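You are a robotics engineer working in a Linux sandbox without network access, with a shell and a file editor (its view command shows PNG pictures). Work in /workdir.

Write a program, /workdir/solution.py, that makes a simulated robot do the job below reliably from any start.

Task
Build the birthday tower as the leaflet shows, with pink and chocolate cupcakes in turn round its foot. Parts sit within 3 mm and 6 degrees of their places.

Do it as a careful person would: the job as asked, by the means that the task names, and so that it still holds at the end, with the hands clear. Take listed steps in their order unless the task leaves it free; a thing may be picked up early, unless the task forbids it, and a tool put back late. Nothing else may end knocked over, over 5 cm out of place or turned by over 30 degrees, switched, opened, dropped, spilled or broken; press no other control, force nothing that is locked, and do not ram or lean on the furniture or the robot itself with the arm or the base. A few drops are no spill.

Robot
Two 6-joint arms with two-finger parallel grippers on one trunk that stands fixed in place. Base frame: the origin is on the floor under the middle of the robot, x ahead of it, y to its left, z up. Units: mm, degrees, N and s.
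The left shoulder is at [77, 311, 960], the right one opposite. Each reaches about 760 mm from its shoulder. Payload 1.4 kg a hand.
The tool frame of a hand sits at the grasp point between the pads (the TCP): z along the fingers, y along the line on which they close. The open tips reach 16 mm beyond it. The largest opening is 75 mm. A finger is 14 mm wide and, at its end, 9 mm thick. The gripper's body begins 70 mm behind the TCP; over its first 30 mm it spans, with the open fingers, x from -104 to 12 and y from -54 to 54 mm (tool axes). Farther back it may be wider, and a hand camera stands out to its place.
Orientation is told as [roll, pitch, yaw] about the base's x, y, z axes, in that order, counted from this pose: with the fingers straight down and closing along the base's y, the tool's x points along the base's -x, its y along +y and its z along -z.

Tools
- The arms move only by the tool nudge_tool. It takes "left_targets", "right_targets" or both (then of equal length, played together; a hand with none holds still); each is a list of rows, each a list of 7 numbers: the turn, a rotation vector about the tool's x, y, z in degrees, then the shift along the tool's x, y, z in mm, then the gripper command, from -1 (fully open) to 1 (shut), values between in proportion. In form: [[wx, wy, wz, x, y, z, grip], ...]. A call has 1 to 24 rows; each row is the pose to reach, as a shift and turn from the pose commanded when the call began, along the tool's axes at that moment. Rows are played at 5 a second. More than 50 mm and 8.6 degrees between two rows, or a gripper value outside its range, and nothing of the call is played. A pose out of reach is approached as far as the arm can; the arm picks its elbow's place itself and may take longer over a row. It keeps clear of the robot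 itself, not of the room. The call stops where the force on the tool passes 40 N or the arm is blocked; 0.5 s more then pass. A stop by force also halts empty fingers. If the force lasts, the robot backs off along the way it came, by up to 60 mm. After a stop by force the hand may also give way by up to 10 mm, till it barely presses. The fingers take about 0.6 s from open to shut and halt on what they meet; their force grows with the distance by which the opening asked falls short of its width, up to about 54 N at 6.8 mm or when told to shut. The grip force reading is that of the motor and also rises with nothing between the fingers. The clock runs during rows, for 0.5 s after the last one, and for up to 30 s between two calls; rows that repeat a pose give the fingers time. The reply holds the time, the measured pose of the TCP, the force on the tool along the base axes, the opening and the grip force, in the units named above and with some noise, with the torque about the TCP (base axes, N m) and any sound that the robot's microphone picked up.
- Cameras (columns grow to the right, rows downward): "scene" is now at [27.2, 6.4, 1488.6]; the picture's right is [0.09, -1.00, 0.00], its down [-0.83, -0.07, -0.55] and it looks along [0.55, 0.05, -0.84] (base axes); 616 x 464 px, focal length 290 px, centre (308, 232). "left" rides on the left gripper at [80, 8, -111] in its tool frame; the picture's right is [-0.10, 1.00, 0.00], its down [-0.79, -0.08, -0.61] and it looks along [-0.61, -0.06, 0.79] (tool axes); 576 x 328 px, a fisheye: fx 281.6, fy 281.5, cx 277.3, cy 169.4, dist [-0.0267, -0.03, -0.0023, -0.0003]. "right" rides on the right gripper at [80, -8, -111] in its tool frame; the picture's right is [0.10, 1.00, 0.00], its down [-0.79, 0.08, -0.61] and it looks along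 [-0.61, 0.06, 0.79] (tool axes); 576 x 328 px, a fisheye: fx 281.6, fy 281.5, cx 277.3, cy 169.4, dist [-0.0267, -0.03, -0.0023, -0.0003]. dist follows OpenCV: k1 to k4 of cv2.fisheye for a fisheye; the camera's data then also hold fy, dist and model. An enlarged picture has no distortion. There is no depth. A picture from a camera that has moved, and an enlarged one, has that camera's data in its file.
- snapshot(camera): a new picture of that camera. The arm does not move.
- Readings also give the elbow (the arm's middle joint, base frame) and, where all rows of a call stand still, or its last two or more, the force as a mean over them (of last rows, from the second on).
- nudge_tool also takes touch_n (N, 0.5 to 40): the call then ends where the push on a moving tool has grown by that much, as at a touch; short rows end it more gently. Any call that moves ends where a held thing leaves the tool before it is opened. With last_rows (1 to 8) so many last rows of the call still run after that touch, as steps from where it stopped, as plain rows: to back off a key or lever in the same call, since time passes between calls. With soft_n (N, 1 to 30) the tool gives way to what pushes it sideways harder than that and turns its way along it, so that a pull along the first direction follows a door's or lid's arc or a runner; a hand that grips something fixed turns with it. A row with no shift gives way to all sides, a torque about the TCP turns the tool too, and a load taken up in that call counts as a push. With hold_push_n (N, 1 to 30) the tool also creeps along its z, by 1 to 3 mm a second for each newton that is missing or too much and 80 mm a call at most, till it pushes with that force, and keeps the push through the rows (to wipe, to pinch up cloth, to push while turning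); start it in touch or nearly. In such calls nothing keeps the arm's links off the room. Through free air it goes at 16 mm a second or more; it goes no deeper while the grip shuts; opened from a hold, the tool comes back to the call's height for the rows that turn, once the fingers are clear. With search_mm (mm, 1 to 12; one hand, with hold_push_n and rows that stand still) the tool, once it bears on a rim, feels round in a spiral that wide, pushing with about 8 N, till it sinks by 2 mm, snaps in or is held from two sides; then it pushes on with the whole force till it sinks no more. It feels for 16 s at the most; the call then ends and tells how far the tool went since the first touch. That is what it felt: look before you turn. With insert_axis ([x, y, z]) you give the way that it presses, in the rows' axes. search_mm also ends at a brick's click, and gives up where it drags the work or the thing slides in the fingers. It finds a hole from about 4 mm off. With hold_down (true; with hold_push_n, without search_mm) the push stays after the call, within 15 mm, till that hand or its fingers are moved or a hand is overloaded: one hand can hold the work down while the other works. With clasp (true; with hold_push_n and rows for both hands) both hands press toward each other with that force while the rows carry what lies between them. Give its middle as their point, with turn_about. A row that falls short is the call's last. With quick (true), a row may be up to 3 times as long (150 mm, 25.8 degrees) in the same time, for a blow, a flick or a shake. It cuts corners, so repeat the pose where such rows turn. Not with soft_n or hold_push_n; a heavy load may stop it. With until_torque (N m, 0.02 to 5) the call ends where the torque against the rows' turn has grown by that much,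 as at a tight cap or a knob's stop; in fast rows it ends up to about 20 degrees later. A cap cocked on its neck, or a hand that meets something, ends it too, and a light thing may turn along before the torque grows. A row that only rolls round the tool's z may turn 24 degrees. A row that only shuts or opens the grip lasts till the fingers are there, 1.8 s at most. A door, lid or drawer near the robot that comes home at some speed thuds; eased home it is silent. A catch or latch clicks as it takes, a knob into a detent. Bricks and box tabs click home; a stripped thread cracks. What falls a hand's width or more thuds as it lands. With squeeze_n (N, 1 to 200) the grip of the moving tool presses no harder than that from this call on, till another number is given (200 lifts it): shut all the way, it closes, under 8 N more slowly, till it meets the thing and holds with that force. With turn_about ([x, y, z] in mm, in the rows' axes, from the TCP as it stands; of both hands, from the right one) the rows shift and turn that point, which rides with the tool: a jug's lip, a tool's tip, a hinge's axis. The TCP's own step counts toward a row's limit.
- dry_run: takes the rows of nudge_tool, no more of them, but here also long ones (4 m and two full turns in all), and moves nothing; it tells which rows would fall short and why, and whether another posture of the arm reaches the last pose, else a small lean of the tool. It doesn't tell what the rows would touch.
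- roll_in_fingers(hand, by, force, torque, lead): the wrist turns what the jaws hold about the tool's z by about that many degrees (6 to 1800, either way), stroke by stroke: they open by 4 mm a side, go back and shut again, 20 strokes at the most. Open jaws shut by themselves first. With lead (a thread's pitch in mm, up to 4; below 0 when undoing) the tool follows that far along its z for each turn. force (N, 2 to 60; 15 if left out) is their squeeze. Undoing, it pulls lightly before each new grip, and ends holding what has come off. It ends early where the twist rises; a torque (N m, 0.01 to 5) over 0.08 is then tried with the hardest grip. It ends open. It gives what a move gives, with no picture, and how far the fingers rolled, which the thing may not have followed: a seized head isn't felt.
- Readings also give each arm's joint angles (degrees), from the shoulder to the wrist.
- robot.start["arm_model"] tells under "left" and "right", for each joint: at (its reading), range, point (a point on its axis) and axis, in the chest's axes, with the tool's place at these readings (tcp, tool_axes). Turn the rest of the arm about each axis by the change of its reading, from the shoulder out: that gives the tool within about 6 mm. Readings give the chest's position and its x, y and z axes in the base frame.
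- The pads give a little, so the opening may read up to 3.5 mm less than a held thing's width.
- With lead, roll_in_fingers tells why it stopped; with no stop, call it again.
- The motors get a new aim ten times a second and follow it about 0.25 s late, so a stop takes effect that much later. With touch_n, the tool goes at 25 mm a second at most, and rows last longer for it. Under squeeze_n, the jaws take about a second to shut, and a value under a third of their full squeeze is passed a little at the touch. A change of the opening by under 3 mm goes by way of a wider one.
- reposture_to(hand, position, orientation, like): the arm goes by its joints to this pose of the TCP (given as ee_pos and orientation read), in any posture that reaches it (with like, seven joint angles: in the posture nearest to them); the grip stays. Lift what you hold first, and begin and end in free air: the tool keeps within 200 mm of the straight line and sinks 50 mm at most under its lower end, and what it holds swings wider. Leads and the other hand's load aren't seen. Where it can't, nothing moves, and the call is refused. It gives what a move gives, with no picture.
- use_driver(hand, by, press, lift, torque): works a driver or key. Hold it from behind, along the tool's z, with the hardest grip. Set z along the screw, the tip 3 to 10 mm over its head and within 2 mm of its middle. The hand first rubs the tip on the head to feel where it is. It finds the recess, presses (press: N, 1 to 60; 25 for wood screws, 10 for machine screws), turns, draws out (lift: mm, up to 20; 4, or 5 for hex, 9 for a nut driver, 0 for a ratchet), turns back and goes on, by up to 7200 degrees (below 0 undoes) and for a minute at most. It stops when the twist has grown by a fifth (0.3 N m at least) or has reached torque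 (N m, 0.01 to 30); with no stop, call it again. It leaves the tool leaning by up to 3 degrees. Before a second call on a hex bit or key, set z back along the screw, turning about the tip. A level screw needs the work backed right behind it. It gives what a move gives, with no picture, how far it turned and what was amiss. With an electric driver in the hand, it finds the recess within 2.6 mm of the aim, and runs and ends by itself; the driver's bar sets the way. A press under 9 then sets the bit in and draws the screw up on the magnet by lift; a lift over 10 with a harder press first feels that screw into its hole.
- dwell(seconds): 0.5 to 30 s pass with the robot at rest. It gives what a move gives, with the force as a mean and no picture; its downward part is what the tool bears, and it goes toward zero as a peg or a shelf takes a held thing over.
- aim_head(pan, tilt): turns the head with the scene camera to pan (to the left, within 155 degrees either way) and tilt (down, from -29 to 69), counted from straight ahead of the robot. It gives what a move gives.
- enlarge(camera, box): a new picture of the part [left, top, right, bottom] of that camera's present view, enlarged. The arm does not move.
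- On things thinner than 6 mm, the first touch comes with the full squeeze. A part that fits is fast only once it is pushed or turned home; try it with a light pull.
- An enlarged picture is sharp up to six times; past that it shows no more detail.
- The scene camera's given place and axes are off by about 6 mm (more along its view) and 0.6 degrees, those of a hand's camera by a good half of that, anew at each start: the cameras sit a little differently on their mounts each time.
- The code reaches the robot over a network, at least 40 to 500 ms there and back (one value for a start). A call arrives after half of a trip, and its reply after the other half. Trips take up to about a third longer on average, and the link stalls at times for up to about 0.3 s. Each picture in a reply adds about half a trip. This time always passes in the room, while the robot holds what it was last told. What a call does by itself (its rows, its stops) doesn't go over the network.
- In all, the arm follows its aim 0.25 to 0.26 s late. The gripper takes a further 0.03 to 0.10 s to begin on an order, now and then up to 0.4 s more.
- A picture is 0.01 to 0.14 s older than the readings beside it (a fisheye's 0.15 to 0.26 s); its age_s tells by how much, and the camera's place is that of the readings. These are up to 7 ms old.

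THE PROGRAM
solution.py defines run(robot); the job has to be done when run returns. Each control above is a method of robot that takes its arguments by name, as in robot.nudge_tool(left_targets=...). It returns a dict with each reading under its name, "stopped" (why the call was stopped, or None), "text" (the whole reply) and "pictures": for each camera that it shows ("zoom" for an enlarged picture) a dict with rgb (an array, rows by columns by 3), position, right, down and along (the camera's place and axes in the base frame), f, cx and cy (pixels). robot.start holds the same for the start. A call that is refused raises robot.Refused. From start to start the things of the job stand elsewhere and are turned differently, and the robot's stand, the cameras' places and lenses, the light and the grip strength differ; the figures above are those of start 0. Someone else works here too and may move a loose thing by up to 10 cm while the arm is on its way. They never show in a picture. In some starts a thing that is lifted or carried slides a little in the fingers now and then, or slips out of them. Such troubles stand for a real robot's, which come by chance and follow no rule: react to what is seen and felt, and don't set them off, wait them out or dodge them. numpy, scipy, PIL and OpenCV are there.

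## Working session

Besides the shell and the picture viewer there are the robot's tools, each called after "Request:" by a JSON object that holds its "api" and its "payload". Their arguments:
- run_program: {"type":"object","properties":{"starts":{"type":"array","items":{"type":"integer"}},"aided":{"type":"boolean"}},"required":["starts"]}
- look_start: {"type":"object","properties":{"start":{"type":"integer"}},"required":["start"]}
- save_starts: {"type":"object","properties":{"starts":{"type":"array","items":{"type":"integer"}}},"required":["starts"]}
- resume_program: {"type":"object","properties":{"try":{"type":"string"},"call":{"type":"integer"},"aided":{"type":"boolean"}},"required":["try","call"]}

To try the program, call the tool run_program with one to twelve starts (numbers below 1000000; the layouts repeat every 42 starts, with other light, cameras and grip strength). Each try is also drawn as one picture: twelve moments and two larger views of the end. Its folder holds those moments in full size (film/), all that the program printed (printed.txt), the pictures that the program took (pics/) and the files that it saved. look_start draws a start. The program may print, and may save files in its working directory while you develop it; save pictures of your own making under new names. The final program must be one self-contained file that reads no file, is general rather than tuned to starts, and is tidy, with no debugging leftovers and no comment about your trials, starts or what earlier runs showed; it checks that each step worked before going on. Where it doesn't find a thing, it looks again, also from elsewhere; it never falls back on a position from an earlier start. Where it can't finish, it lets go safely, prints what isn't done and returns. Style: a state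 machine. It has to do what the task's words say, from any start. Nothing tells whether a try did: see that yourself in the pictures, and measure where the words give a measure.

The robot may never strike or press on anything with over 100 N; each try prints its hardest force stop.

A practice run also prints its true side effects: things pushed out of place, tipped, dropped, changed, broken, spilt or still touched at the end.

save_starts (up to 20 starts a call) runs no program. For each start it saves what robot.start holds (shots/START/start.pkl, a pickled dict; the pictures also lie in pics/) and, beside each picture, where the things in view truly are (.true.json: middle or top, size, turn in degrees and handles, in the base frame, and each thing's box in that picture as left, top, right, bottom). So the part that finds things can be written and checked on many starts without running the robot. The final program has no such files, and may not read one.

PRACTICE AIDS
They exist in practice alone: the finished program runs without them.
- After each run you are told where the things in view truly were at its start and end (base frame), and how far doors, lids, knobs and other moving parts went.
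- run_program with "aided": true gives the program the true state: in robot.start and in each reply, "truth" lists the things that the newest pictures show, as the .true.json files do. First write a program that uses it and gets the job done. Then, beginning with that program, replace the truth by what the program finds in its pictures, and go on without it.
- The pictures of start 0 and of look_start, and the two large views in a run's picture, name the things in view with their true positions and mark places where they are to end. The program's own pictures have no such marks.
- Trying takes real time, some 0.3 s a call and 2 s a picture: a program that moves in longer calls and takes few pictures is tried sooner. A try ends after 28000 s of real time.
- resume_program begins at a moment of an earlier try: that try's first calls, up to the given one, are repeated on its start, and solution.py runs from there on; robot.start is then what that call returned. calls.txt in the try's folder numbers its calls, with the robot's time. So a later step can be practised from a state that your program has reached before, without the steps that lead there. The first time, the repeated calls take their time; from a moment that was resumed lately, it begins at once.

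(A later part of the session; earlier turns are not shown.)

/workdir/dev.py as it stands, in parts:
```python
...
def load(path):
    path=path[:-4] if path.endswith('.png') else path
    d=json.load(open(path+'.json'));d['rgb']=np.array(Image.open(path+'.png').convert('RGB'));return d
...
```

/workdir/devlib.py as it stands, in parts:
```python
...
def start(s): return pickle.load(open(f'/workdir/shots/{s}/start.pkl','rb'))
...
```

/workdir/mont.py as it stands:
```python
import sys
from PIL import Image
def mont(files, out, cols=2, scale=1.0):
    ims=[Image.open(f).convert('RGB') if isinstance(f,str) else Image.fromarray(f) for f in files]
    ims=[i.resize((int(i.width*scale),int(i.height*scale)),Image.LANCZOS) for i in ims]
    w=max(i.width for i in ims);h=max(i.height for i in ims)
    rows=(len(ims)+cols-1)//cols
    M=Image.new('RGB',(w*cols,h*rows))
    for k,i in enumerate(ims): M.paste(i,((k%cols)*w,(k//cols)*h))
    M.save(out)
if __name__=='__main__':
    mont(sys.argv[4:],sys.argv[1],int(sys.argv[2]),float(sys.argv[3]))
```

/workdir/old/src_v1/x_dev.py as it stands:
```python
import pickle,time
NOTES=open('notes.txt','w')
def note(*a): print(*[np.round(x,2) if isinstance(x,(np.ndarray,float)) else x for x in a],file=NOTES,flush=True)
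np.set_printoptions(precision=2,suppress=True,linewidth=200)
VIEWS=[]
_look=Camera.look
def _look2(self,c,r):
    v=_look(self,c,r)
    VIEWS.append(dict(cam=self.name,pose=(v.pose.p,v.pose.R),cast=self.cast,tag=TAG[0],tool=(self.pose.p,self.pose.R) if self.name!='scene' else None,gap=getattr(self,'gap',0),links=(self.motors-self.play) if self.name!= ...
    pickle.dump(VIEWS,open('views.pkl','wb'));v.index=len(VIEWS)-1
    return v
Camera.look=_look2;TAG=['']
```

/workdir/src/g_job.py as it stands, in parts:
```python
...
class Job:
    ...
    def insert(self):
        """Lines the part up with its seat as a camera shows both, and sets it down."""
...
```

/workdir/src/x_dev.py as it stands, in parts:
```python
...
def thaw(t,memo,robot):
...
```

```bash
cd /workdir; sed -n 395,450p src/g_job.py; sed -n 1,60p src/a_geom.py; tail -75 src/c_models.py
```

```text
        if room < SQUEEZE:
            self.give_up(f'no grip on a {kind.name} has room')

    def give_up(self, reason):
        """Leaves the chosen part for now; a place that disappoints again and again is not tried any more."""
        self.layout.misses.append(self.part.pose @ self.part.kind.middle)
        raise Setback(reason)

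    def take(self, held):
        """Notes that the part is in the hand now, at this pose."""
        self.layout.parts.remove(self.part)
        self.held, self.strikes = held, 0

    def fetch(self):
        """Looks at the part from close by, grips it and lifts it out."""
        arm, part, kind = self.arm, self.part, self.part.kind
        arm.set_gap(kind.gaps[1])
        self.travel(arm, backed(part.pose @ self.hold))
        view = arm.look(part.pose @ kind.middle, 70)
        guesses = sweep(view, kind.model, part.pose, 22, 2, range(-15, 16, 5) if part.fallen else (0,))
        sighting = best_sighting(view, kind.model, guesses, LEANING if part.upset else [8, 8, 3, 0.3, 0.3, 10])
        note('part', sighting.share, part.pose.step_to(sighting.pose))
        if sighting.share < 0.45:
            self.give_up(f'the {kind.name} is not where it was')
        seen = Pose(sighting.pose.p, part.pose.R @ swing(sighting.pose.R[:, 2] @ part.pose.R).T)
        moved, part.pose = norm(part.pose.step_to(seen)) > 9, seen
        if moved:
            return self.choose
        if kind.soft and not part.upset:
            self.layout.hide(view, self.layout.parts)
            if any(s.share > 0.6 for flavour in (PINK, CHOCOLATE) for s in spot(view, flavour, part.pose.p + grid(80, 4))):
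                raise Setback('another cupcake has been put beside it')
        tool = part.pose @ self.hold
        arm.move(backed(tool, 12), tool, speed=70)
        arm.settle(tool, tolerance=1.0)
        arm.set_gap(0, kind.squeeze)
        if kind.soft:
            arm.wait()
        note('gap', arm.gap, arm.pose.step_to(tool))
        if not arm.grips(kind):
            raise Setback(f'the fingers missed the {kind.name}')
        held = arm.pose.inv() @ part.pose
        self.take(held + [0, -(held @ (UP * kind.waist))[1], 0])
        arm.move(arm.pose + UP * kind.lift, speed=50)
        return self.put_back if kind.soft and part.fallen else self.carry

    def fetch_cake(self):
        """Slips the fingers along the rim of the cake's plate, pinches it and lifts the cake."""
        arm, part, dip = self.arm, self.part, -self.hold.R[2, 2]
        gap = 14 + 60 * dip
        arm.set_gap(gap)
        self.travel(arm, backed(part.pose @ self.hold, CAKE_STANDOFF))
        view = arm.look(arm.pose @ [35, 0, 55], 80)
        sighting = best_sighting(view, cake_model, sweep(view, cake_model, part.pose, 12, 2), [4, 4, 3, 0.3, 0.3, 0.5], (12, 8, 5, 3))
        note('part', sighting.share, part.pose.step_to(sighting.pose))
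        if sighting.share < 0.45:
"""Builds the birthday tower: pillars, cupcakes, cake and candles.

Every thing is found by fitting the outline of its model to a picture. The stand doubles as the
gauge on which each arm learns where its hand truly is. Units are mm, degrees, N and s.
"""
from contextlib import suppress
from dataclasses import dataclass, replace
from functools import cache
from itertools import cycle, product

import cv2
import numpy as np
from scipy.ndimage import median_filter
from scipy.spatial.transform import Rotation


# ---------------------------------------------------------------- geometry

UP = np.array([0.0, 0.0, 1.0])
FINGERS_DOWN = np.diag([-1.0, 1.0, -1.0])
norm = np.linalg.norm


def rot(vector):
    return cv2.Rodrigues(np.radians(np.asarray(vector, float)))[0]


def rotvec(matrix):
    return Rotation.from_matrix(matrix).as_rotvec(degrees=True)


def wrap(angle, period=360.0):
    return (angle + period / 2) % period - period / 2


def radial(angle):
    """Level unit vectors at the given bearings."""
    a = np.radians(np.asarray(angle, float))
    return np.stack([np.cos(a), np.sin(a), 0 * a], -1)


def bearing(vector):
    return np.degrees(np.arctan2(vector[..., 1], vector[..., 0]))


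def lean(heading, pitch, roll=0.0):
    """The hand faces `heading` and its fingers swing forward from straight down by `pitch`."""
    return rot(UP * heading) @ rot([0, -pitch, 0]) @ FINGERS_DOWN @ rot(UP * roll)


class Pose:
    """A rigid placement; `@` chains it with another pose or applies it to points."""

    def __init__(self, p=(0, 0, 0), R=None):
        self.p = np.array(p, float)
        self.R = np.eye(3) if R is None else np.array(R, float)

    def __matmul__(self, other):
        if isinstance(other, Pose):
            return Pose(self.p + self.R @ other.p, self.R @ other.R)


FINGERTIP = np.array([[-11.0, -0.4, 3.7], [-2.0, -0.2, 14.7], [5.0, 0.3, 16.7], [5.0, 3.7, 16.7], [5.0, 6.5, 0.7]])
FINGER_HULL = np.array([[7, -1, 18], [7, 6, 18], [-7, -1, 18], [7, 35, -48], [-95, -1, -48], [7, -1, -70]])


@dataclass(eq=False)
class Kind:
    """A sort of part, round about its z axis, with its origin where it bears on its seat."""
    name: str
    hand: str
    model: object
    bodies: list            # (radius, bottom, top) of the cylinders that enclose it
    colour: str
    marks: np.ndarray       # points that show its colour
    rest: float             # the height at which it stands at first
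    seats: np.ndarray       # its places on the stand, or on the cake
    plunge: float           # how far it sinks into a seat
    waist: float            # the height at which it is gripped
    width: float
    squeeze: float
    pitch: float = 0.0      # the lean of the hand that suits it best
    fallen: tuple = None    # the tilt of its axis and the height of its origin when it lies on its side
    soft: bool = False

    @property
    def lying(self):
        """Its pose on its side, with the middle of its colour over the origin."""
        turn = rot([0, self.fallen[0], 0])
        return Pose([-(turn @ self.marks.mean(0))[0], 0, self.fallen[1]], turn)

    @property
    def gaps(self):
        """The opening of the fingers when they hold it, and when they are clear of it."""
        return self.width - 7 * self.soft, self.width + 13

    @property
    def radius(self):
        return max(body[0] for body in self.bodies)

    @property
    def height(self):
        return self.bodies[-1][2]

    @property
    def middle(self):
        return UP * self.height / 2

    @property
    def lift(self):
        """How far it is raised from its place before it is carried off."""
        return self.height + 8 if self.soft else self.plunge + 12

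    def hull(self, pose):
        return pose @ np.concatenate([radius * radial(np.arange(0, 360, 30)) + UP * height
                                      for radius, *ends in self.bodies for height in ends])


ICING = np.r_[9 * radial(np.arange(0, 360, 60)) + UP * 39, [UP * 45]]
PILLAR = Kind('pillar', 'right', pillar_model, [(10.5, 0, PILLAR_HEIGHT)], 'gold', np.outer(np.arange(6, 70, 9), UP),
              rest=DECK, seats=PEGS, plunge=PEG_HEIGHT, waist=66, width=18, squeeze=30, pitch=30, fallen=(90, 10.45))
PINK = Kind('pink cupcake', 'left', pink_model, [(19, 0, 9), (23, 9, 31), (18, 31, 43), (11, 43, 51)], 'pink', ICING,
            rest=TABLE + 4, seats=RINGS[::2], plunge=5.2, waist=22, width=45.3, squeeze=3, pitch=25,
            fallen=(76.6, 16.8), soft=True)
CHOCOLATE = replace(PINK, name='chocolate cupcake', model=chocolate_model, colour='brown',
                    marks=np.r_[ICING, ICING - UP * 15], seats=RINGS[1::2])
CAKE = Kind('cake', 'right', cake_model, [(50, -9, 0), (PLATE_RADIUS, 0, 4), (57, 4, 11), (53, 11, 62), (39, 62, 67)],
            'brown', 45 * radial(np.arange(0, 360, 30)) + UP * 60,
            rest=RISER, seats=UP[None] * PILLAR_HEIGHT, plunge=9, waist=2, width=PLATE_THICKNESS, squeeze=200)
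CANDLE = Kind('candle', 'right', candle_model, [(2, -17, 0), (7, 0, 9), (4, 9, 66)], 'blue', np.outer(np.arange(6, 56, 3.6), UP),
              rest=DECK, seats=ROSETTES + UP * ROSETTE_HEIGHT, plunge=17, waist=40, width=8, squeeze=20, pitch=32,
              fallen=(94, 7.7))
STEPS = [PILLAR, PINK, CHOCOLATE, CAKE, CANDLE]
```

```bash
cd /workdir; sed -n 60,172p src/a_geom.py; ls runs | tail -40; grep -h trouble runs/04[0-4]*/notes.txt | head -30
```

```text
            return Pose(self.p + self.R @ other.p, self.R @ other.R)
        return np.asarray(other, float) @ self.R.T + self.p

    def __add__(self, shift):
        return Pose(self.p + shift, self.R)

    def inv(self):
        return Pose(-self.R.T @ self.p, self.R.T)

    def moved(self, step):
        """Shifted by step[:3] and turned about its own origin by step[3:], in outer axes."""
        return Pose(self.p + step[:3], rot(step[3:]) @ self.R)

    def step_to(self, other):
        return np.r_[other.p - self.p, rotvec(other.R @ self.R.T)]

    @property
    def yaw(self):
        return bearing(self.R[:, 0])

    @property
    def tilt(self):
        return np.degrees(np.arccos(np.clip(self.R[2, 2], -1, 1)))


def between(start, goal, shares):
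    """Positions and orientations along the straight way from one pose to another."""
    steps = np.outer(shares, start.step_to(goal))
    return start.p + steps[:, :3], Rotation.from_rotvec(steps[:, 3:], degrees=True).as_matrix() @ start.R


def swing(axis):
    """The least rotation that brings this unit vector upright."""
    across = np.cross(axis, UP)
    return rot(across / (norm(across) + 1e-9) * np.degrees(np.arctan2(norm(across), axis[2])))


def upright(x, y, z, yaw=0.0):
    return Pose([x, y, z], rot(UP * yaw))


class Kinematics:
    """A turning base, three parallel joints and a two-joint wrist."""

    JOINTS = [0, 1, 3, 4, 5, 6]
    HOME = np.array([0.0, 0.0, 90.0, 90.0, 90.0, 0.0])
    STRAIGHT, FOLDED = 14.0, 170.0      # the elbow's angle with the arm stretched out, and touching itself

    def __init__(self, model, chest):
        self.zero = np.array(model['at'])[self.JOINTS]
        self.limits = np.array(model['range'])[self.JOINTS]
        self.limits[2, 1] = self.FOLDED
        self.points = np.array(model['point'])[self.JOINTS] + chest
        self.axes = np.array(model['axis'])[self.JOINTS]
        self.axes /= norm(self.axes, axis=1)[:, None]
        self.tip = Pose(np.array(model['tcp']) + chest,
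                        Rotation.from_matrix(np.array(model['tool_axes']).T).as_matrix())
        # Restate the chain at HOME, where all its axes lie along those of the base.
        self.tip, self.points, axes = self.chain(self.HOME)
        self.tip.R, self.axes, self.zero = np.round(self.tip.R), np.round(axes), self.HOME
        self.base = self.points[0]
        self.points[1:, 1] = self.base[1]
        self.points[4:] = [self.points[5, 0], self.base[1], self.points[4, 2]]
        self.wrist = self.tip.inv() @ self.points[5]
        self.signs = self.axes[range(6), [2, 1, 1, 1, 0, 2]]

    def chain(self, q):
        """The tool's pose, and a point and the direction of each joint's axis."""
        link, points, axes = Pose(), [], []
        for point, axis, angle in zip(self.points, self.axes, q - self.zero):
            points.append(link @ point)
            axes.append(link.R @ axis)
            turn = rot(axis * angle)
            link = link @ Pose(point - turn @ point, turn)
        return link @ self.tip, np.array(points), np.array(axes)

    def tool(self, q):
        return self.chain(q)[0]

    def solve(self, p, R):
        """Joint angles for arrays of tool poses, and the degrees left to the nearest limit."""
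        wrist = p + R @ self.wrist - self.base
        turn = np.arctan2(wrist[..., 1], wrist[..., 0])
        c, s, D = np.cos(turn)[..., None], np.sin(turn)[..., None], R @ self.tip.R.T
        ahead, aside = c * D[..., 0, :] + s * D[..., 1, :], c * D[..., 1, :] - s * D[..., 0, :]
        pitch = np.arctan2(ahead[..., 2], D[..., 2, 2])
        side = -np.arcsin(np.clip(aside[..., 2], -1, 1))
        roll = np.arctan2(aside[..., 0], aside[..., 1])
        # In the arm's plane a point is the complex number up + 1j * ahead.
        flat = (self.points - self.base) @ [1j, 0, 1]
        upper, fore, hand = np.diff(flat[1:5])
        span = wrist[..., 2] + 1j * norm(wrist[..., :2], axis=-1) - hand * np.exp(1j * pitch) - flat[1]
        cosine = (abs(span) ** 2 - abs(upper) ** 2 - abs(fore) ** 2) / (2 * abs(upper * fore))
        bend = np.degrees(np.arccos(np.clip(cosine, -1, 1)))
        elbow = np.radians(bend) - np.angle(fore / upper)
        shoulder = np.angle(span / (upper + fore * np.exp(1j * elbow)))
        turns = np.stack([turn, shoulder, elbow, pitch - shoulder - elbow, side, roll], -1)
        q = self.zero + self.signs * wrap(np.degrees(turns))
        room = np.minimum(q - self.limits[:, 0], self.limits[:, 1] - q).min(-1)
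        return q, np.minimum(room, np.where(cosine < 1, bend - 16, -16 - 100 * (cosine - 1)))

    def wrist_points(self, joints, p, R):
        """The middles of the two bulky wrist motors."""
        turns = (joints - self.zero) * self.signs
        ahead, pitch = radial(turns[..., 0]), np.radians(turns[..., 1:4].sum(-1))[..., None]
        top, back = ahead * np.cos(pitch) - UP * np.sin(pitch), ahead * np.sin(pitch) + UP * np.cos(pitch)
        wrist = p + R @ self.wrist
        return np.stack([wrist + 55 * top, wrist + norm(self.points[4] - self.points[3]) * back], -2)

    def joints(self, pose):
        return self.solve(pose.p, pose.R)[0]


041_start1
042_start13
043_start13
043_start17
043_start18
043_start19
043_start2
043_start42
043_start45
043_start46
043_start48
043_start9
044_start42
044_start43
044_start44
044_start45
044_start46
044_start47
044_start48
044_start49
044_start51
044_start55
045_start43
045_start44
045_start45
046_start43
046_start45
046_start55
046_start9
047_start43
047_start45
047_start55
047_start9
048_start43
048_start45
048_start9
049_start45
049_start9
050_start45
050_start9
316 578 trouble stopped in row 22 (left hand): the force on the tool passed its limit at 40 N (the readings are from after the stop); the commanded pose is now the measured one [ 97.11 -49.43 -63.66  -4.12 -22.04 -12.16] 22 [ -7.51  56.67  47.42  75.39  67.52 -42.97]
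354 664 trouble out of reach [ 62.9  -49.18 -55.64  -4.95 -13.39 -10.97] 20 [ -4.06  56.54  47.89  66.77  75.23 -33.83]
357 671 trouble out of reach [-79.56 -18.6  156.91   5.69  12.99  11.3 ] 19 [-51.28  16.79 107.9   37.99  72.46 -10.51]
381 722 trouble out of reach [ 82.11 -54.07 -58.81  -3.41 -18.23 -11.76] 22 [ -8.19  56.84  47.98  71.38  66.57 -44.14]
382 723 trouble stopped in row 1 (left hand): the force on the tool passed its limit at 43 N (the readings are from after the stop); the commanded pose is now the measured one [15.1   5.3  -8.4  -0.51 -4.    0.06] 2 [ -7.47  56.96  46.06  76.8   67.64 -43.46]
405 776 trouble stopped in row 21 (left hand): the force on the tool passed its limit at 40 N (the readings are from after the stop); the commanded pose is now the measured one [ 94.45 -54.64 -62.99  -3.98 -21.07 -12.74] 22 [ -8.31  56.23  48.33  74.04  67.42 -43.22]
207 367 trouble stopped in row 8 (left hand): the held thing left the tool; the commanded pose is now the measured one [ 5.74  0.29 13.95 -0.07 -1.36  0.16] 8 [ 0.31 49.25 74.09 22.08 94.22  5.52]
285 515 trouble stopped in row 24 (left hand): the force on the tool passed its limit at 40 N (the readings are from after the stop); the commanded pose is now the measured one [  5.23 -14.23  -5.16  -0.38  -2.73  -2.84] 24 [ 25.42  44.29 134.06 -76.51  54.61  -3.53]
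289 527 trouble out of reach [-22.52   4.79 -83.25   0.61  11.32   0.86] 8 [  5.15  65.5   86.38 -66.08  99.78   0.8 ]
300 560 trouble out of reach [ 16.18  -1.23  31.42  -0.85 -12.21  -1.85] 24 [ 22.84  43.73 136.86 -75.83  49.13  -2.98]
305 573 trouble out of reach [-24.76  10.94 -81.77   1.4   11.14   1.7 ] 8 [  5.18  65.57  85.84 -65.15  99.4    0.66]
321 610 trouble out of reach [ 4.48 -0.65 47.91 -0.63 -7.55 -0.44] 24 [  3.31  64.32  98.05 -86.97  98.54  -9.2 ]
333 637 trouble stopped in row 22 (left hand): the force on the tool passed its limit at 40 N (the readings are from after the stop); the commanded pose is now the measured one [ 33.71 -22.03   5.69   2.44  -8.53  -2.94] 24 [  3.74  57.9  105.58 -79.16 101.06  -1.62]
346 666 trouble out of reach [ -3.67  -4.43 -56.51   0.94   7.96  -0.8 ] 3 [  5.63  70.84  88.62 268.65 100.58  -3.94]
302 537 trouble stopped in row 8 (left hand): the held thing left the tool; the commanded pose is now the measured one [ 1.57  1.87 18.38  0.24 -0.15 -0.2 ] 8 [  3.57  11.25 133.06   7.99  89.56  -1.97]
320 580 trouble stopped in row 1 (left hand): the held thing left the tool; the commanded pose is now the measured one [ 4.49  2.59 66.85 -0.05 -1.12  0.03] 8 [  4.61  19.62 135.99  -1.57  96.47  12.03]
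322 583 trouble stopped in row 3 (left hand): the held thing left the tool; the commanded pose is now the measured one [ 4.26  0.11 28.93 -0.02 -0.76  0.05] 5 [  4.66  19.03 135.9   -1.11  96.44  12.06]
449 880 trouble stopped in row 8 (left hand): the held thing left the tool; the commanded pose is now the measured one [ 3.23 -1.59 11.23 -0.33 -1.22 -0.03] 8 [ 12.28  33.28 101.11   7.78  87.43  -4.59]
212 365 trouble stopped in row 8 (left hand): the held thing left the tool; the commanded pose is now the measured one [ 3.98 -0.3  15.5  -0.09 -1.13  0.08] 8 [ 7.88 38.94 93.68 14.46 89.6   1.24]
297 529 trouble stopped in row 1 (left hand): the held thing left the tool; the commanded pose is now the measured one [ 4.86  1.88 68.47 -0.1  -1.04  0.23] 8 [  5.82  46.43  94.2    8.58  77.35 -17.25]
299 532 trouble stopped in row 3 (left hand): the held thing left the tool; the commanded pose is now the measured one [ 4.55 -1.12 33.64 -0.07 -1.21  0.01] 5 [  5.65  46.47  93.87   9.22  77.27 -17.29]
460 864 trouble out of reach [-29.63  -6.31 -39.88  -1.43   8.47   0.2 ] 11 [  16.08   25.41  147.91  -40.33   94.38 -110.27]
461 865 trouble out of reach [-30.93  -6.01 -40.58  -1.33   9.16   0.3 ] 2 [  16.1    25.83  148.01  -41.5    94.68 -110.39]
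478 908 trouble out of reach [-29.44  -1.81 -38.82   1.21   6.78   0.2 ] 6 [  20.14   37.92  117.04    8.03  107.69 -110.51]
479 910 trouble out of reach [-32.54  -1.91 -41.12   1.4    7.71   0.33] 2 [  20.19   37.89  116.96    7.34  108.22 -110.48]
527 1021 trouble out of reach [-31.07  -4.72 -33.85  -0.34   7.82   0.5 ] 4 [  17.49   37.18  132.94  -22.44   99.19 -109.92]
528 1022 trouble out of reach [-35.17  -8.72 -36.85  -0.81   8.99   0.22] 2 [  17.82   37.24  132.75  -23.56   99.15 -109.85]
379 626 trouble stopped in row 7 (left hand): the held thing left the tool; the commanded pose is now the measured one [ 0.3   0.05 27.66 -0.04 -0.31  0.07] 8 [15.91 58.91 55.62 39.1  91.46  1.53]
```

```bash
cd /workdir; cat src/b_view.py; sed -n 1,178p src/c_models.py
```

```text
# ---------------------------------------------------------------- pictures

def ramp(value, low, high):
    return np.clip((value - low) / (high - low), 0, 1)


def sample(image, pixels):
    flat = pixels.reshape(-1, 2).astype(np.float32)
    grid = np.resize(flat, (len(flat) // 1024 + 1, 1024, 2))
    values = cv2.remap(image, grid, None, cv2.INTER_LINEAR, borderMode=cv2.BORDER_REPLICATE)
    return values.ravel()[:len(flat)].reshape(pixels.shape[:-1])


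def camera_pose(picture):
    axes = np.array([picture['right'], picture['down'], picture['along']]).T
    return Pose(picture['position'], Rotation.from_matrix(axes).as_matrix())


def colour_cast(picture):
    """The mean tint of a wide picture, most of which shows grey furniture and floor."""
    pixels = cv2.blur(picture['rgb'].astype(np.float32), (5, 5))[::4, ::4].reshape(-1, 3)
    pixels = pixels[(pixels.min(1) > 50) & (pixels.max(1) < 240)]
    return np.median(pixels / pixels.mean(1, keepdims=True), 0)


def to_pixels(lens, points):
    flat = points[..., :2] / np.maximum(points[..., 2:], 1)
    if lens.get('model') == 'fisheye':
        reach = norm(flat, axis=-1, keepdims=True) + 1e-9
        angle = np.arctan(reach)
        flat = flat / reach * angle * np.polyval([*lens['dist'][::-1], 1], angle ** 2)
    return flat * lens['f'] + [lens['cx'] - 0.5, lens['cy'] - 0.5]


class View:
    """A picture from a known place, as maps of lightness, of tints and of the things' colours."""

    CONTRAST = {'light': 0.08, 'blue': 0.04, 'yellow': 0.05, 'rosy': 0.025}

    def __init__(self, picture, pose, cast):
        self.lens, self.pose = picture, pose
        image = cv2.GaussianBlur(picture['rgb'].astype(np.float32), (0, 0), 0.8) / cast
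        r, g, b = cv2.split(image)
        mean, red = (r + g + b) / 3, (r - g) / (r + g + 20)
        blue, yellow = (b - r) / (b + r + 20), (g - b) / (g + b + 20)
        rosy = (r + b - 2 * g) / (r + b + 2 * g + 40)
        self.tints = {'light': np.log(mean + 12), 'blue': blue, 'yellow': yellow, 'rosy': rosy}
        self.colours = {
            'any': np.ones_like(mean),
            'cool': ramp(blue, -0.03, 0.02),
            'blue': ramp(blue, 0.06, 0.14),
            'gold': ramp(yellow, 0.25, 0.38),
            'warm': ramp(-blue, 0.06, 0.12),
            'pink': ramp(rosy, 0.035, 0.07) * ramp(red, 0.05, 0.1) * ramp(yellow, 0.03, -0.01),
            'brown': ramp(red, 0.04, 0.09) * ramp(rosy, 0.0, 0.02) * ramp(yellow, -0.02, 0.02)
                     * ramp(yellow, 0.3, 0.2) * ramp(mean, 130, 95),
            'white': ramp(np.hypot(blue, rosy), 0.17, 0.1) * ramp(mean, 70, 110),
            'dark': ramp(mean, 130, 100) * ramp(abs(blue), 0.3, 0.2),
        }
        self.covered = np.zeros_like(mean)

    def project(self, points):
        return to_pixels(self.lens, (points - self.pose.p) @ self.pose.R)

    def cover(self, points):
        """Marks the hull of these points as hiding whatever lies behind it."""
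        hull = cv2.convexHull(np.clip(self.project(points), -4000, 4000).astype(np.int32))
        cv2.fillConvexPoly(self.covered, hull, 1.0)

    def shows(self, pixels):
        height, width = self.covered.shape
        inside = (pixels > 3).all(-1) & (pixels < [width - 4, height - 4]).all(-1)
        return inside & (sample(self.covered, pixels) < 0.5)

    def scale(self, point):
        """Pixels to a millimetre at this point."""
        return self.lens['f'] / max((point - self.pose.p) @ self.pose.R[:, 2], 60)


class Outline:
    """Points on a model's edges as one camera sees them.

    An edge's style is (tint, sign, colour, roughness): going inward the tint rises (+1), falls
    (-1) or does either (0), just inside lies that colour, and it strays by so many millimetres.
    """

    def __init__(self, view, model, pose):
        edges = model(pose.inv() @ view.pose.p)
        self.view = view
        self.points, along, inward = (np.concatenate([e[i] for e in edges]) for i in (1, 2, 3))
        self.styles = list(dict.fromkeys(e[0] for e in edges))
        self.style = np.repeat([self.styles.index(e[0]) for e in edges], [len(e[1]) for e in edges])
        self.stray = np.maximum(np.array([s[3] for s in self.styles])[self.style] * view.scale(pose.p), 0.7)
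        self.pixels = view.project(pose @ self.points)
        self.along = view.project(pose @ (self.points + 0.1 * along)) - self.pixels
        self.along /= norm(self.along, axis=1)[:, None] + 1e-9
        across = self.along[:, ::-1] * [-1, 1]
        inside = view.project(pose @ (self.points + 0.1 * inward)) - self.pixels
        self.normals = across * np.where((across * inside).sum(1) < 0, -1, 1)[:, None]

    def match(self, clouds, spread):
        """For each placement of its points, the share of the outline with an edge within `spread` px."""
        pixels = self.view.project(clouds)
        shown, met = self.view.shows(pixels), np.zeros(pixels.shape[:2])
        for index, (tint, sign, colour, _) in enumerate(self.styles):
            chosen = self.style == index
            offset = self.normals[chosen] * (spread + self.stray[chosen, None])
            inside, outside = pixels[:, chosen] + offset, pixels[:, chosen] - offset
            rise = (sample(self.view.tints[tint], inside) - sample(self.view.tints[tint], outside)) / View.CONTRAST[tint]
            met[:, chosen] = ramp(sign * rise if sign else abs(rise), 0.4, 1.5) * sample(self.view.colours[colour], inside)
        return (met * shown).sum(1) / np.maximum(shown.sum(1), 0.3 * len(self.points))

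    def trace(self, reach):
        """The pixel of the best edge within `reach` px of each point, and its weight."""
        steps = np.arange(-reach - 3, reach + 4.0)
        lines = self.pixels[:, None] + self.normals[:, None] * steps[:, None]
        rise, gate = np.zeros((2, len(lines), len(steps) - 2))
        for index, (tint, sign, colour, _) in enumerate(self.styles):
            chosen = self.style == index
            profile = sum(sample(self.view.tints[tint], lines[chosen] + side * self.along[chosen, None])
                          for side in (-1.2, 0, 1.2)) / (3 * View.CONTRAST[tint])
            slope = profile[:, 2:] - profile[:, :-2]
            rise[chosen] = sign * slope if sign else abs(slope)
            gate[chosen] = sample(self.view.colours[colour], lines[chosen, 2:] + 1.5 * self.normals[chosen, None])
        peaks = (rise[:, 1:-1] >= rise[:, 2:]) & (rise[:, 1:-1] > rise[:, :-2]) & (gate[:, 1:-1] > 0.3)
        score = peaks * np.sqrt(np.maximum(rise[:, 1:-1], 0)) * np.exp(-(steps[2:-2] / reach) ** 2 / 2)
        row, best = np.arange(len(lines)), score.argmax(1)
        before, top, after = (rise[row, best + k] for k in range(3))
        offset = steps[best + 2] + np.clip((before - after) / 2 / np.minimum(before - 2 * top + after, -1e-9), -0.5, 0.5)
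        weight = np.minimum(top, 1) * (top > 0.3) * (score[row, best] > 0) * self.view.shows(self.pixels)
        return self.pixels + self.normals * offset[:, None], weight


class Sighting:
    """A model's pose fitted to a view, held near `prior` by the spreads in `slack`.

    `share` tells how much of the visible outline lies on edges, `information` how firmly the
    picture alone fixes the pose.
    """

    def __init__(self, view, model, pose, slack, reaches=(8, 5, 3, 2), prior=None):
        prior = prior or pose
        stiffness = np.diag(np.asarray(slack, float) ** -2) if np.ndim(slack) == 1 else np.linalg.inv(slack)
        for reach in reaches:
            outline = Outline(view, model, pose)
            found, strength = outline.trace(max(reach, int(2 * outline.stray.max())))
            for narrowing in 0.7 ** np.arange(4):
                points = pose @ outline.points
                pixels = view.project(points)
                miss = ((found - pixels) * outline.normals).sum(1)
                slope = np.stack([((view.project(points + d) - pixels) * outline.normals).sum(1)
                                  for d in np.eye(3) * 0.01], 1) / 0.01
                slope = np.c_[slope, np.radians(np.cross(points - pose.p, slope))]
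                width = np.maximum(outline.stray, 0.45 * reach * narrowing)
                weight = strength * (0.7 / outline.stray) / (1 + (miss / width) ** 2) ** 2
                self.information = slope.T @ (slope * weight[:, None])
                pull = slope.T @ (weight * miss) + stiffness @ pose.step_to(prior)
                pose = pose.moved(np.linalg.solve(self.information + stiffness, pull))
        self.pose, self.outline, self.miss = pose, outline, miss
        self.met = (abs(miss) < 1.9 * outline.stray) & (strength > 0)
        self.share = self.met.sum() / max(view.shows(outline.pixels).sum(), 0.2 * len(miss))


def grid(reach, step):
    """Level shifts that fill a disc."""
    ticks = np.arange(-(reach // step), reach // step + 1) * step
    shifts = np.stack([*np.meshgrid(ticks, ticks), np.zeros((len(ticks),) * 2)], -1).reshape(-1, 3)
    return shifts[norm(shifts, axis=1) <= reach]


def sweep(view, model, guess, reach, step, turns=(0,), count=3, plane=np.eye(3)):
    """The poses near a guess, shifted by up to `reach` and turned in a plane, at which the outline matches best."""
    shifts, ranked = grid(reach, step) @ plane.T, []
    for turn in turns:
        pose = guess.moved(np.r_[0, 0, 0, plane[:, 2] * turn])
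        outline = Outline(view, model, pose)
        scores = outline.match(pose @ outline.points + shifts[:, None], 0.5 * step * view.scale(guess.p) + 0.8)
        for _ in range(count):
            best = scores.argmax()
            ranked.append((scores[best], pose + shifts[best]))
            scores[norm(shifts - shifts[best], axis=1) < 2.5 * step] = 0
    return [pose for _, pose in sorted(ranked, key=lambda entry: -entry[0])[:count]]


# ---------------------------------------------------------------- the things

TABLE = 740.0
DECK = 762.0            # top of the stand, and of the rack
STAND_RADIUS = 127.2
RINGS = 98.0 * radial(np.arange(8) * 45)        # odd ones are in line with the pegs
PEGS = 45.25 * radial(45 + np.arange(4) * 90)
PEG_HEIGHT = 16.0
PILLAR_HEIGHT = 95.0
PLATE_RADIUS, PLATE_THICKNESS = 74.9, 4.3
CAKE_WEIGHT = 3.5
RISER = 785.0           # where the cake's plate rests at first
COUNTER = 900.0         # top of the higher table on the left
ROSETTES = 28.2 * radial(45 + np.arange(4) * 90)
ROSETTE_HEIGHT = 67.0
ORIGIN = np.zeros(3)


def arc(style, centre, radius, height, angles):
    """A level circle's edge at the given bearings; inward is toward its middle."""
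    out = radial(angles).reshape(-1, 3)
    return style, centre + out * radius + UP * height, np.cross(UP, out), -out


def flanks(style, eye, centre, lower, upper, count):
    """Both side edges of a cone that runs between two (radius, height) pairs."""
    (r0, z0), (r1, z1) = lower, upper
    sight = eye - centre
    facing = (r0 + (r1 - r0) * (sight[2] - z0) / (z1 - z0)) / max(norm(sight[:2]), 1)
    out = radial(bearing(sight) + np.degrees(np.arccos(np.clip(facing, -1, 1))) * np.repeat([-1, 1], count))
    share = np.tile((np.arange(count) + 0.5) / count, 2)[:, None]
    along = out * (r1 - r0) + UP * (z1 - z0)
    return style, centre + out * r0 + UP * z0 + along * share, along / norm(along[0]), -out


def facing(eye, half, count):
    """Bearings on the side of a circle that is turned to the eye."""
    return bearing(eye) + np.linspace(-half, half, count)


def band(style, eye, radius, height, inward, count, half=55):
    """The near side of a level circle, as an edge whose inward is up (+1) or down (-1)."""
    _, points, along, _ = arc(style, ORIGIN, radius, height, facing(eye, half, count))
    return style, points, along, np.tile(UP * inward, (count, 1))


def silhouette(style, eye, profile, angles):
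    """The outline of a rounded solid given by (radius, height) circles; angle 0 is its top."""
    radii, heights = np.array(profile, float).T
    side, a = np.cross(UP, radial(bearing(eye))), np.radians(angles)[:, None]
    points = UP * heights.mean() + 0 * a
    for _ in range(2):
        sight = (eye - points) / norm(eye - points, axis=1)[:, None]
        top = np.cross(sight, side)
        out = top * np.cos(a) + np.cross(top, sight) * np.sin(a)
        best = (norm(out[:, :2], axis=1)[:, None] * radii + out[:, 2:] * heights).argmax(1)
        points = radial(bearing(out)) * radii[best, None] + UP * heights[best, None]
    return style, points, np.cross(out, sight), -out


def stand_model(eye):
    lit = 'light', 1, 'cool', 0
    angles = np.arange(0, 360, 3.0)
    toward = radial(angles) @ eye
    edges = [arc(('blue', 1, 'blue', 0), ORIGIN, STAND_RADIUS, -0.3, angles[toward < 118]),
             arc(('blue', 1, 'blue', 0), ORIGIN, STAND_RADIUS, -2.3, angles[toward > 132])]
    angles = np.arange(0, 360, 10.0)
    for ring in RINGS:
        toward = radial(angles) @ (eye - ring)
        edges += [arc(lit, ring, 24.0, 5.2, angles[toward - 23 > 0.3 * eye[2]]),
                  arc(lit, ring, 19.3, 0.0, angles[18 - toward > 0.3 * eye[2]])]
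    for peg in PEGS:
        edges += [flanks(('light', -1, 'cool', 0), eye, peg, (4.3, 1), (4.3, 11.5), 7),
                  arc(lit, peg, 2.35, PEG_HEIGHT, bearing(eye - peg) + np.linspace(-80, 80, 7))]
    return edges


def pillar_model(eye):
    side = 'yellow', 1, 'any', 0.4
    edges = [flanks(side, eye, ORIGIN, (9, 14), (9, 82), 14),
             flanks(side, eye, ORIGIN, (10.4, 0.5), (10.4, 6), 2),
             flanks(side, eye, ORIGIN, (10.4, 89), (10.4, 94), 2)]
    for height, outward in ((0, -1), (PILLAR_HEIGHT, 1)):
        if (eye[2] - height) * outward > 0.15 * norm(eye):
            edges += [arc(('light', 0, 'any', 0.2), ORIGIN, 10.45, height, facing(eye, 165, 18)),
                      arc(('light', -1, 'any', 0.2), ORIGIN, 6.0, height, facing(eye, 120, 9))]
        else:
            edges.append(band(('yellow', 1, 'warm', 0.25), eye, 10.45, height, -outward, 12))
    return edges


def candle_model(eye):
    stripe, holder = ('blue', 1, 'blue', 0.15), ('yellow', -1, 'white', 0.25)
    heights = 9.0 + 7.0 * np.arange(8) + 0.34 * (-1) ** np.arange(8)
    edges = [flanks(('blue', 1, 'cool', 0.2), eye, ORIGIN, (3.7, low), (3.7, low + 5.5), 3) for low in heights[::2]]
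    edges += [band(stripe, eye, 3.7, heights[k], (-1) ** k, 5) for k in range(7)]
    return edges + [flanks(holder, eye, ORIGIN, (7.1, 2), (7.1, 8), 3), band(('light', 0, 'any', 0.25), eye, 7.05, 0, 1, 5)]


def wrapper(style, eye, count):
    return [flanks(style, eye, ORIGIN, (17.9, 1), (22.8, 21.5), count), band(style, eye, 17.3, 0, 1, 2 * count)]


def pink_model(eye):
    return wrapper(('blue', 0, 'any', 0.6), eye, 4) + [
        band(('blue', -1, 'warm', 0.35), eye, 22.9, 23.1, 1, 26, 95),
        silhouette(('rosy', 1, 'pink', 1.3), eye, [(18.4, 33.3), (17, 40.8), (9.8, 48.7)], np.arange(0, 360, 13.0))]


def chocolate_model(eye):
    return wrapper(('light', -1, 'dark', 0.45), eye, 6) + [
        band(('light', 1, 'dark', 0.5), eye, 22.8, 24.0, 1, 8),
        silhouette(('light', -1, 'dark', 1.0), eye, [(22.9, 23.5), (20.8, 28.7), (16.5, 41), (8.2, 49.6)],
                   np.arange(-100, 101, 8.0))]


def cake_model(eye):
    rim, half = ('light', 0, 'any', 0.2), np.degrees(np.arccos(PLATE_RADIUS / norm(eye[:2]).clip(80)))
    far = bearing(eye) + np.linspace(half, 360 - half, 50)
    edges = [band(rim, eye, PLATE_RADIUS, 0, 1, 50, half),
             flanks(('yellow', 1, 'any', 0.3), eye, ORIGIN, (49.6, 20), (49.6, 40), 8)]
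    if eye[2] < 0:
        edges += [flanks(('light', -1, 'any', 0.3), eye, peg, (4.3, -1), (4.3, -6), 4) for peg in PEGS]
        edges += [arc(rim, ORIGIN, PLATE_RADIUS, 0, far)]
    else:
        edges += shaded(lambda _: [arc(rim, ORIGIN, PLATE_RADIUS, PLATE_THICKNESS, far)], [0, 0, 56, 5, 62])(eye)
        edges += [band(('rosy', 1, 'pink', 0.8), eye, 53.9, 7.4, 1, 16, 0.9 * half)]
    if eye[2] < 90:
        return edges + [band(rim, eye, PLATE_RADIUS, PLATE_THICKNESS, -1, 50, half),
                        flanks(('light', -1, 'dark', 0.4), eye, ORIGIN, (50.5, 53), (50.2, 58), 4)]
    edges += [silhouette(('light', -1, 'dark', 0.4), eye, [(50.2, 59.5), (48, 62.7)], np.arange(-85, 86, 6.0))]
    for rosette in ROSETTES:
        edges += [arc(('rosy', 1, 'pink', 0.6), rosette, 10.5, 64.4, np.arange(0, 360, 24)),
                  arc(('light', -1, 'any', 0.3), rosette, 3.85, ROSETTE_HEIGHT, np.arange(0, 360, 30))]
    return edges


def gripped(model, held, squash=1):
    """A part's model in the frame of the tool that holds it, narrowed by the squeeze of the fingers."""
    scale = np.array([1, squash, 1])
    return lambda eye: [(style, (held @ points) * scale, along @ held.R.T, inward @ held.R.T)
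                        for style, points, along, inward in model(held.inv() @ (eye / scale))]


def shaded(model, cylinders):
    """A model without the points that upright cylinders (x, y, radius, bottom, top) hide."""
    cylinders = np.reshape(cylinders, (-1, 5))

    def in_sight(eye, points):
        way, offset = (eye - points)[:, None], points[:, None, :2] - cylinders[:, :2]
        ends = np.sort(np.clip((cylinders[:, 3:] - points[:, None, 2:]) / way[..., 2:], 0, 1))
        nearest = -(offset * way[..., :2]).sum(-1) / (way[..., :2] ** 2).sum(-1)
        offset += np.clip(nearest, ends[..., 0], ends[..., 1])[..., None] * way[..., :2]
        return ((norm(offset, axis=-1) > cylinders[:, 2] + 1) | (ends[..., 0] == ends[..., 1])).all(1)

    return lambda eye: [(style, *(array[seen] for array in edge))
                        for style, *edge in model(eye) for seen in [in_sight(eye, edge[0])]]


def sunk(model):
    """A model without the edge of its foot, which a ring hides."""
    return lambda eye: [edge for edge in model(eye) if edge[1][:, 2].max() > 0]


def fingers_model(gap):
    """The outline of both fingertips in the tool's frame, as the hand's camera sees it."""
    def model(_):
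        edges, share = [], np.linspace(0.1, 0.9, 8)[:, None]
        for side in (-1, 1):
            corners = FINGERTIP * [1, side, 1] + [0, side * gap / 2, 0]
            for start, end in zip(corners, corners[1:]):
                points = start + share * (end - start)
                along = np.tile((end - start) / norm(end - start), (len(share), 1))
                edges.append((('light', -1, 'dark', 0), points, along, corners.mean(0) - points))
        return edges
    return model
```

```bash
cd /workdir; python - <<'E'
import pickle
s=pickle.load(open('shots/0/start.pkl','rb'))
print(s['arm_model']['right']['range'],s['arm_model']['left']['range'])
E
grep -n -B3 -A3 "110.27" runs/04*/notes.txt | cut -c1-400; head -5 runs/044_start44/calls.txt; cat devlib.py | head -40
```

```text
[[-148.0, 173.0], [-88.0, 118.0], [0.0, 0.0], [2.0, 175.0], [-88.0, 88.0], [2.0, 178.0], [-118.0, 118.0]] [[-148.0, 173.0], [-88.0, 118.0], [0.0, 0.0], [2.0, 175.0], [-88.0, 88.0], [2.0, 178.0], [-118.0, 118.0]]
runs/044_start48/notes.txt-476-457 842 STATE choose
runs/044_start48/notes.txt-477-457 842 plan candle [ 514.3  -260.8   747.57] 3 -0.32 70.0
runs/044_start48/notes.txt-478-457 842 STATE fetch
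runs/044_start48/notes.txt:479:460 864 trouble out of reach [-29.63  -6.31 -39.88  -1.43   8.47   0.2 ] 11 [  16.08   25.41  147.91  -40.33   94.38 -110.27]
runs/044_start48/notes.txt-480-460 864 SETBACK the right arm was held up: out of reach
runs/044_start48/notes.txt-481-460 864 STATE recover
runs/044_start48/notes.txt-482-461 865 trouble out of reach [-30.93  -6.01 -40.58  -1.33   9.16   0.3 ] 2 [  16.1    25.83  148.01  -41.5    94.68 -110.39]
1 1.0 s reposture_to
2 2.2 s reposture_to
3 3.5 s aim_head
4 3.6 s snapshot
5 3.9 s enlarge
import pickle,glob,sys,time,os
for _f in sorted(glob.glob('/workdir/src/[a-k]_*.py')): exec(compile(open(_f).read(),_f,'exec'))
from dev import *
from mont import mont
np.set_printoptions(precision=2,suppress=True,linewidth=200)
def start(s): return pickle.load(open(f'/workdir/shots/{s}/start.pkl','rb'))
def tool_read(r,side): return Pose(r[side+'_ee_pos'],Rotation.from_euler('xyz',r[side+'_orientation'],degrees=True).as_matrix()@FINGERS_DOWN)
def draw(view,sights,k=1,rgb=None,rad=1.2):
    im=cv2.resize(view.lens['rgb'] if rgb is None else rgb,None,fx=k,fy=k,interpolation=cv2.INTER_CUBIC)
    for s in sights:
        u=view.project(s.pose@s.outline.points)
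        for p,m,o in zip(u,s.met,view.shows(u)):
            if o: cv2.circle(im,tuple(int(x) for x in (p*k+(k-1)/2)*16),int(16*rad),(0,255,0) if m else (255,0,0),-1,cv2.LINE_AA,4)
    return im
def crop(im,view,pts,k=1,pad=25):
    u=view.project(np.array(pts))*k;a=np.maximum(u.min(0)-pad,0).astype(int);b=(u.max(0)+pad).astype(int)
    return im[a[1]:b[1],a[0]:b[0]]
_d=open('/workdir/src/x_dev.py').read()
exec(_d[_d.index('def freeze'):_d.index('def mark')]);exec(_d[_d.index('class _Spy'):_d.index('_settle=')])
def note(*a): print(*[np.round(x,2) if isinstance(x,(np.ndarray,float)) else x for x in a])
def views(run): return {v['call']:v for v in pickle.load(open(f'/workdir/runs/{run}/views.pkl','rb'))}
def mkview(d,fingers=True):
    j=thaw(d['job'],{},None)
    v=View({**d['lens'],'rgb':cv2.imdecode(d['lens']['rgb'],1)},Pose(*d['pose']),d['cast'])
    if d['cam']!='scene' and fingers:
        a=j.arms[d['cam']]
        for side in (-1,1):v.cover(a.pose@((FINGER_HULL+[0,a.gap/2,0])*[1,side,1]))
    return v,j
PANOS=[0,4,6,11,12,15,17,18,5,8,9,2]
def pano(s):
    d=pickle.load(open(f'/workdir/runs/011_start{s}/pano.pkl','rb'));im=d['pic']['rgb']+1.;tiles=[im[j*464:j*464+464,i*616:i*616+616] for j in range(2) for i in range(3)]
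    for k in (0,2,3,4,5):tiles[k]*=np.median(tiles[k-3][-1]/tiles[k][0] if k>2 else tiles[1][:,-(k>0)]/tiles[k][:,-(k==0)])
    d['pic']['rgb']=np.clip(im,0,255).astype('u1');return View(d['pic'],camera_pose(d['pic']),d['cast']),d['t0']
def pano2(s):
    f=f'/workdir/tmp/pose{s}.pkl';v,T=pano(s)
    if not os.path.exists(f):
        S=spot_stand(v);t=T[0];tp=upright(*t['centre'][:2],DECK,S.pose.yaw-wrap(S.pose.yaw-t['yaw'],90))
        P=tp@S.pose.inv()@v.pose;pickle.dump((P.p,P.R),open(f,'wb'))
    v.pose=Pose(*pickle.load(open(f,'rb')));return v,T
class _R:
```

```bash
cd /workdir; cat > tmp/j6.py <<'E'
import sys;sys.path.insert(0,'/workdir')
from devlib import *
for run in sorted(glob.glob('/workdir/runs/04[0-4]_*')):
    try: S=pickle.load(open(run+'/states.pkl','rb'))
    except Exception: continue
    out=[]
    for c,l in S.items():
        for name,t in l:
            j=thaw(t,{},None)
            for a in j.arms.values():
                if abs(a.motors[5])>90 and j.arm is a: out.append((name[:5],j.step.name[:4] if j.step else None,round(a.motors[5])))
    print(run[-12:],out)
E
python tmp/j6.py; grep -h "TEXT" runs/044_start48/notes.txt | cut -c1-330| sed -n 1,12p
```

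```text
/043_start13 [('relea', 'cake', -91), ('choos', 'cake', -91), ('surve', 'cand', -91)]
/043_start17 [('inser', 'cake', 92), ('relea', 'cake', 94), ('choos', 'cake', 94), ('surve', 'cand', 94)]
/043_start18 [('relea', 'cake', 91), ('choos', 'cake', 91), ('surve', 'cand', 91)]
/043_start19 [('inser', 'cake', 91), ('relea', 'cake', 92), ('choos', 'cake', 92), ('surve', 'cand', 92)]
s/043_start2 []
/043_start42 []
/043_start45 []
/043_start46 []
/043_start48 []
s/043_start9 []
/044_start42 []
/044_start43 []
/044_start44 []
/044_start45 []
/044_start46 [('inser', 'cake', 92), ('relea', 'cake', 93), ('choos', 'cake', 93), ('surve', 'cand', 93), ('recov', 'cand', -107)]
/044_start47 [('inser', 'cake', 94), ('relea', 'cake', 96), ('choos', 'cake', 97), ('surve', 'cand', 97)]
/044_start48 [('carry', 'cake', 92), ('recov', 'cake', 91), ('carry', 'cake', 91), ('inser', 'cake', 95), ('relea', 'cake', 98), ('choos', 'cake', 98), ('surve', 'cand', 98), ('recov', 'cand', -110), ('surve', 'cand', -110), ('recov', 'cand', -111), ('surve', 'cand', -111), ('recov', 'cand', -110), ('surve', 'cand', -110), ('recov', 'cand', -110), ('surve', 'cand', -110)]
/044_start49 [('inser', 'cake', 92), ('relea', 'cake', 93), ('choos', 'cake', 93), ('surve', 'cand', 93)]
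/044_start51 [('inser', 'cake', 91), ('relea', 'cake', 92), ('choos', 'cake', 92), ('surve', 'cand', 92)]
/044_start55 []
```

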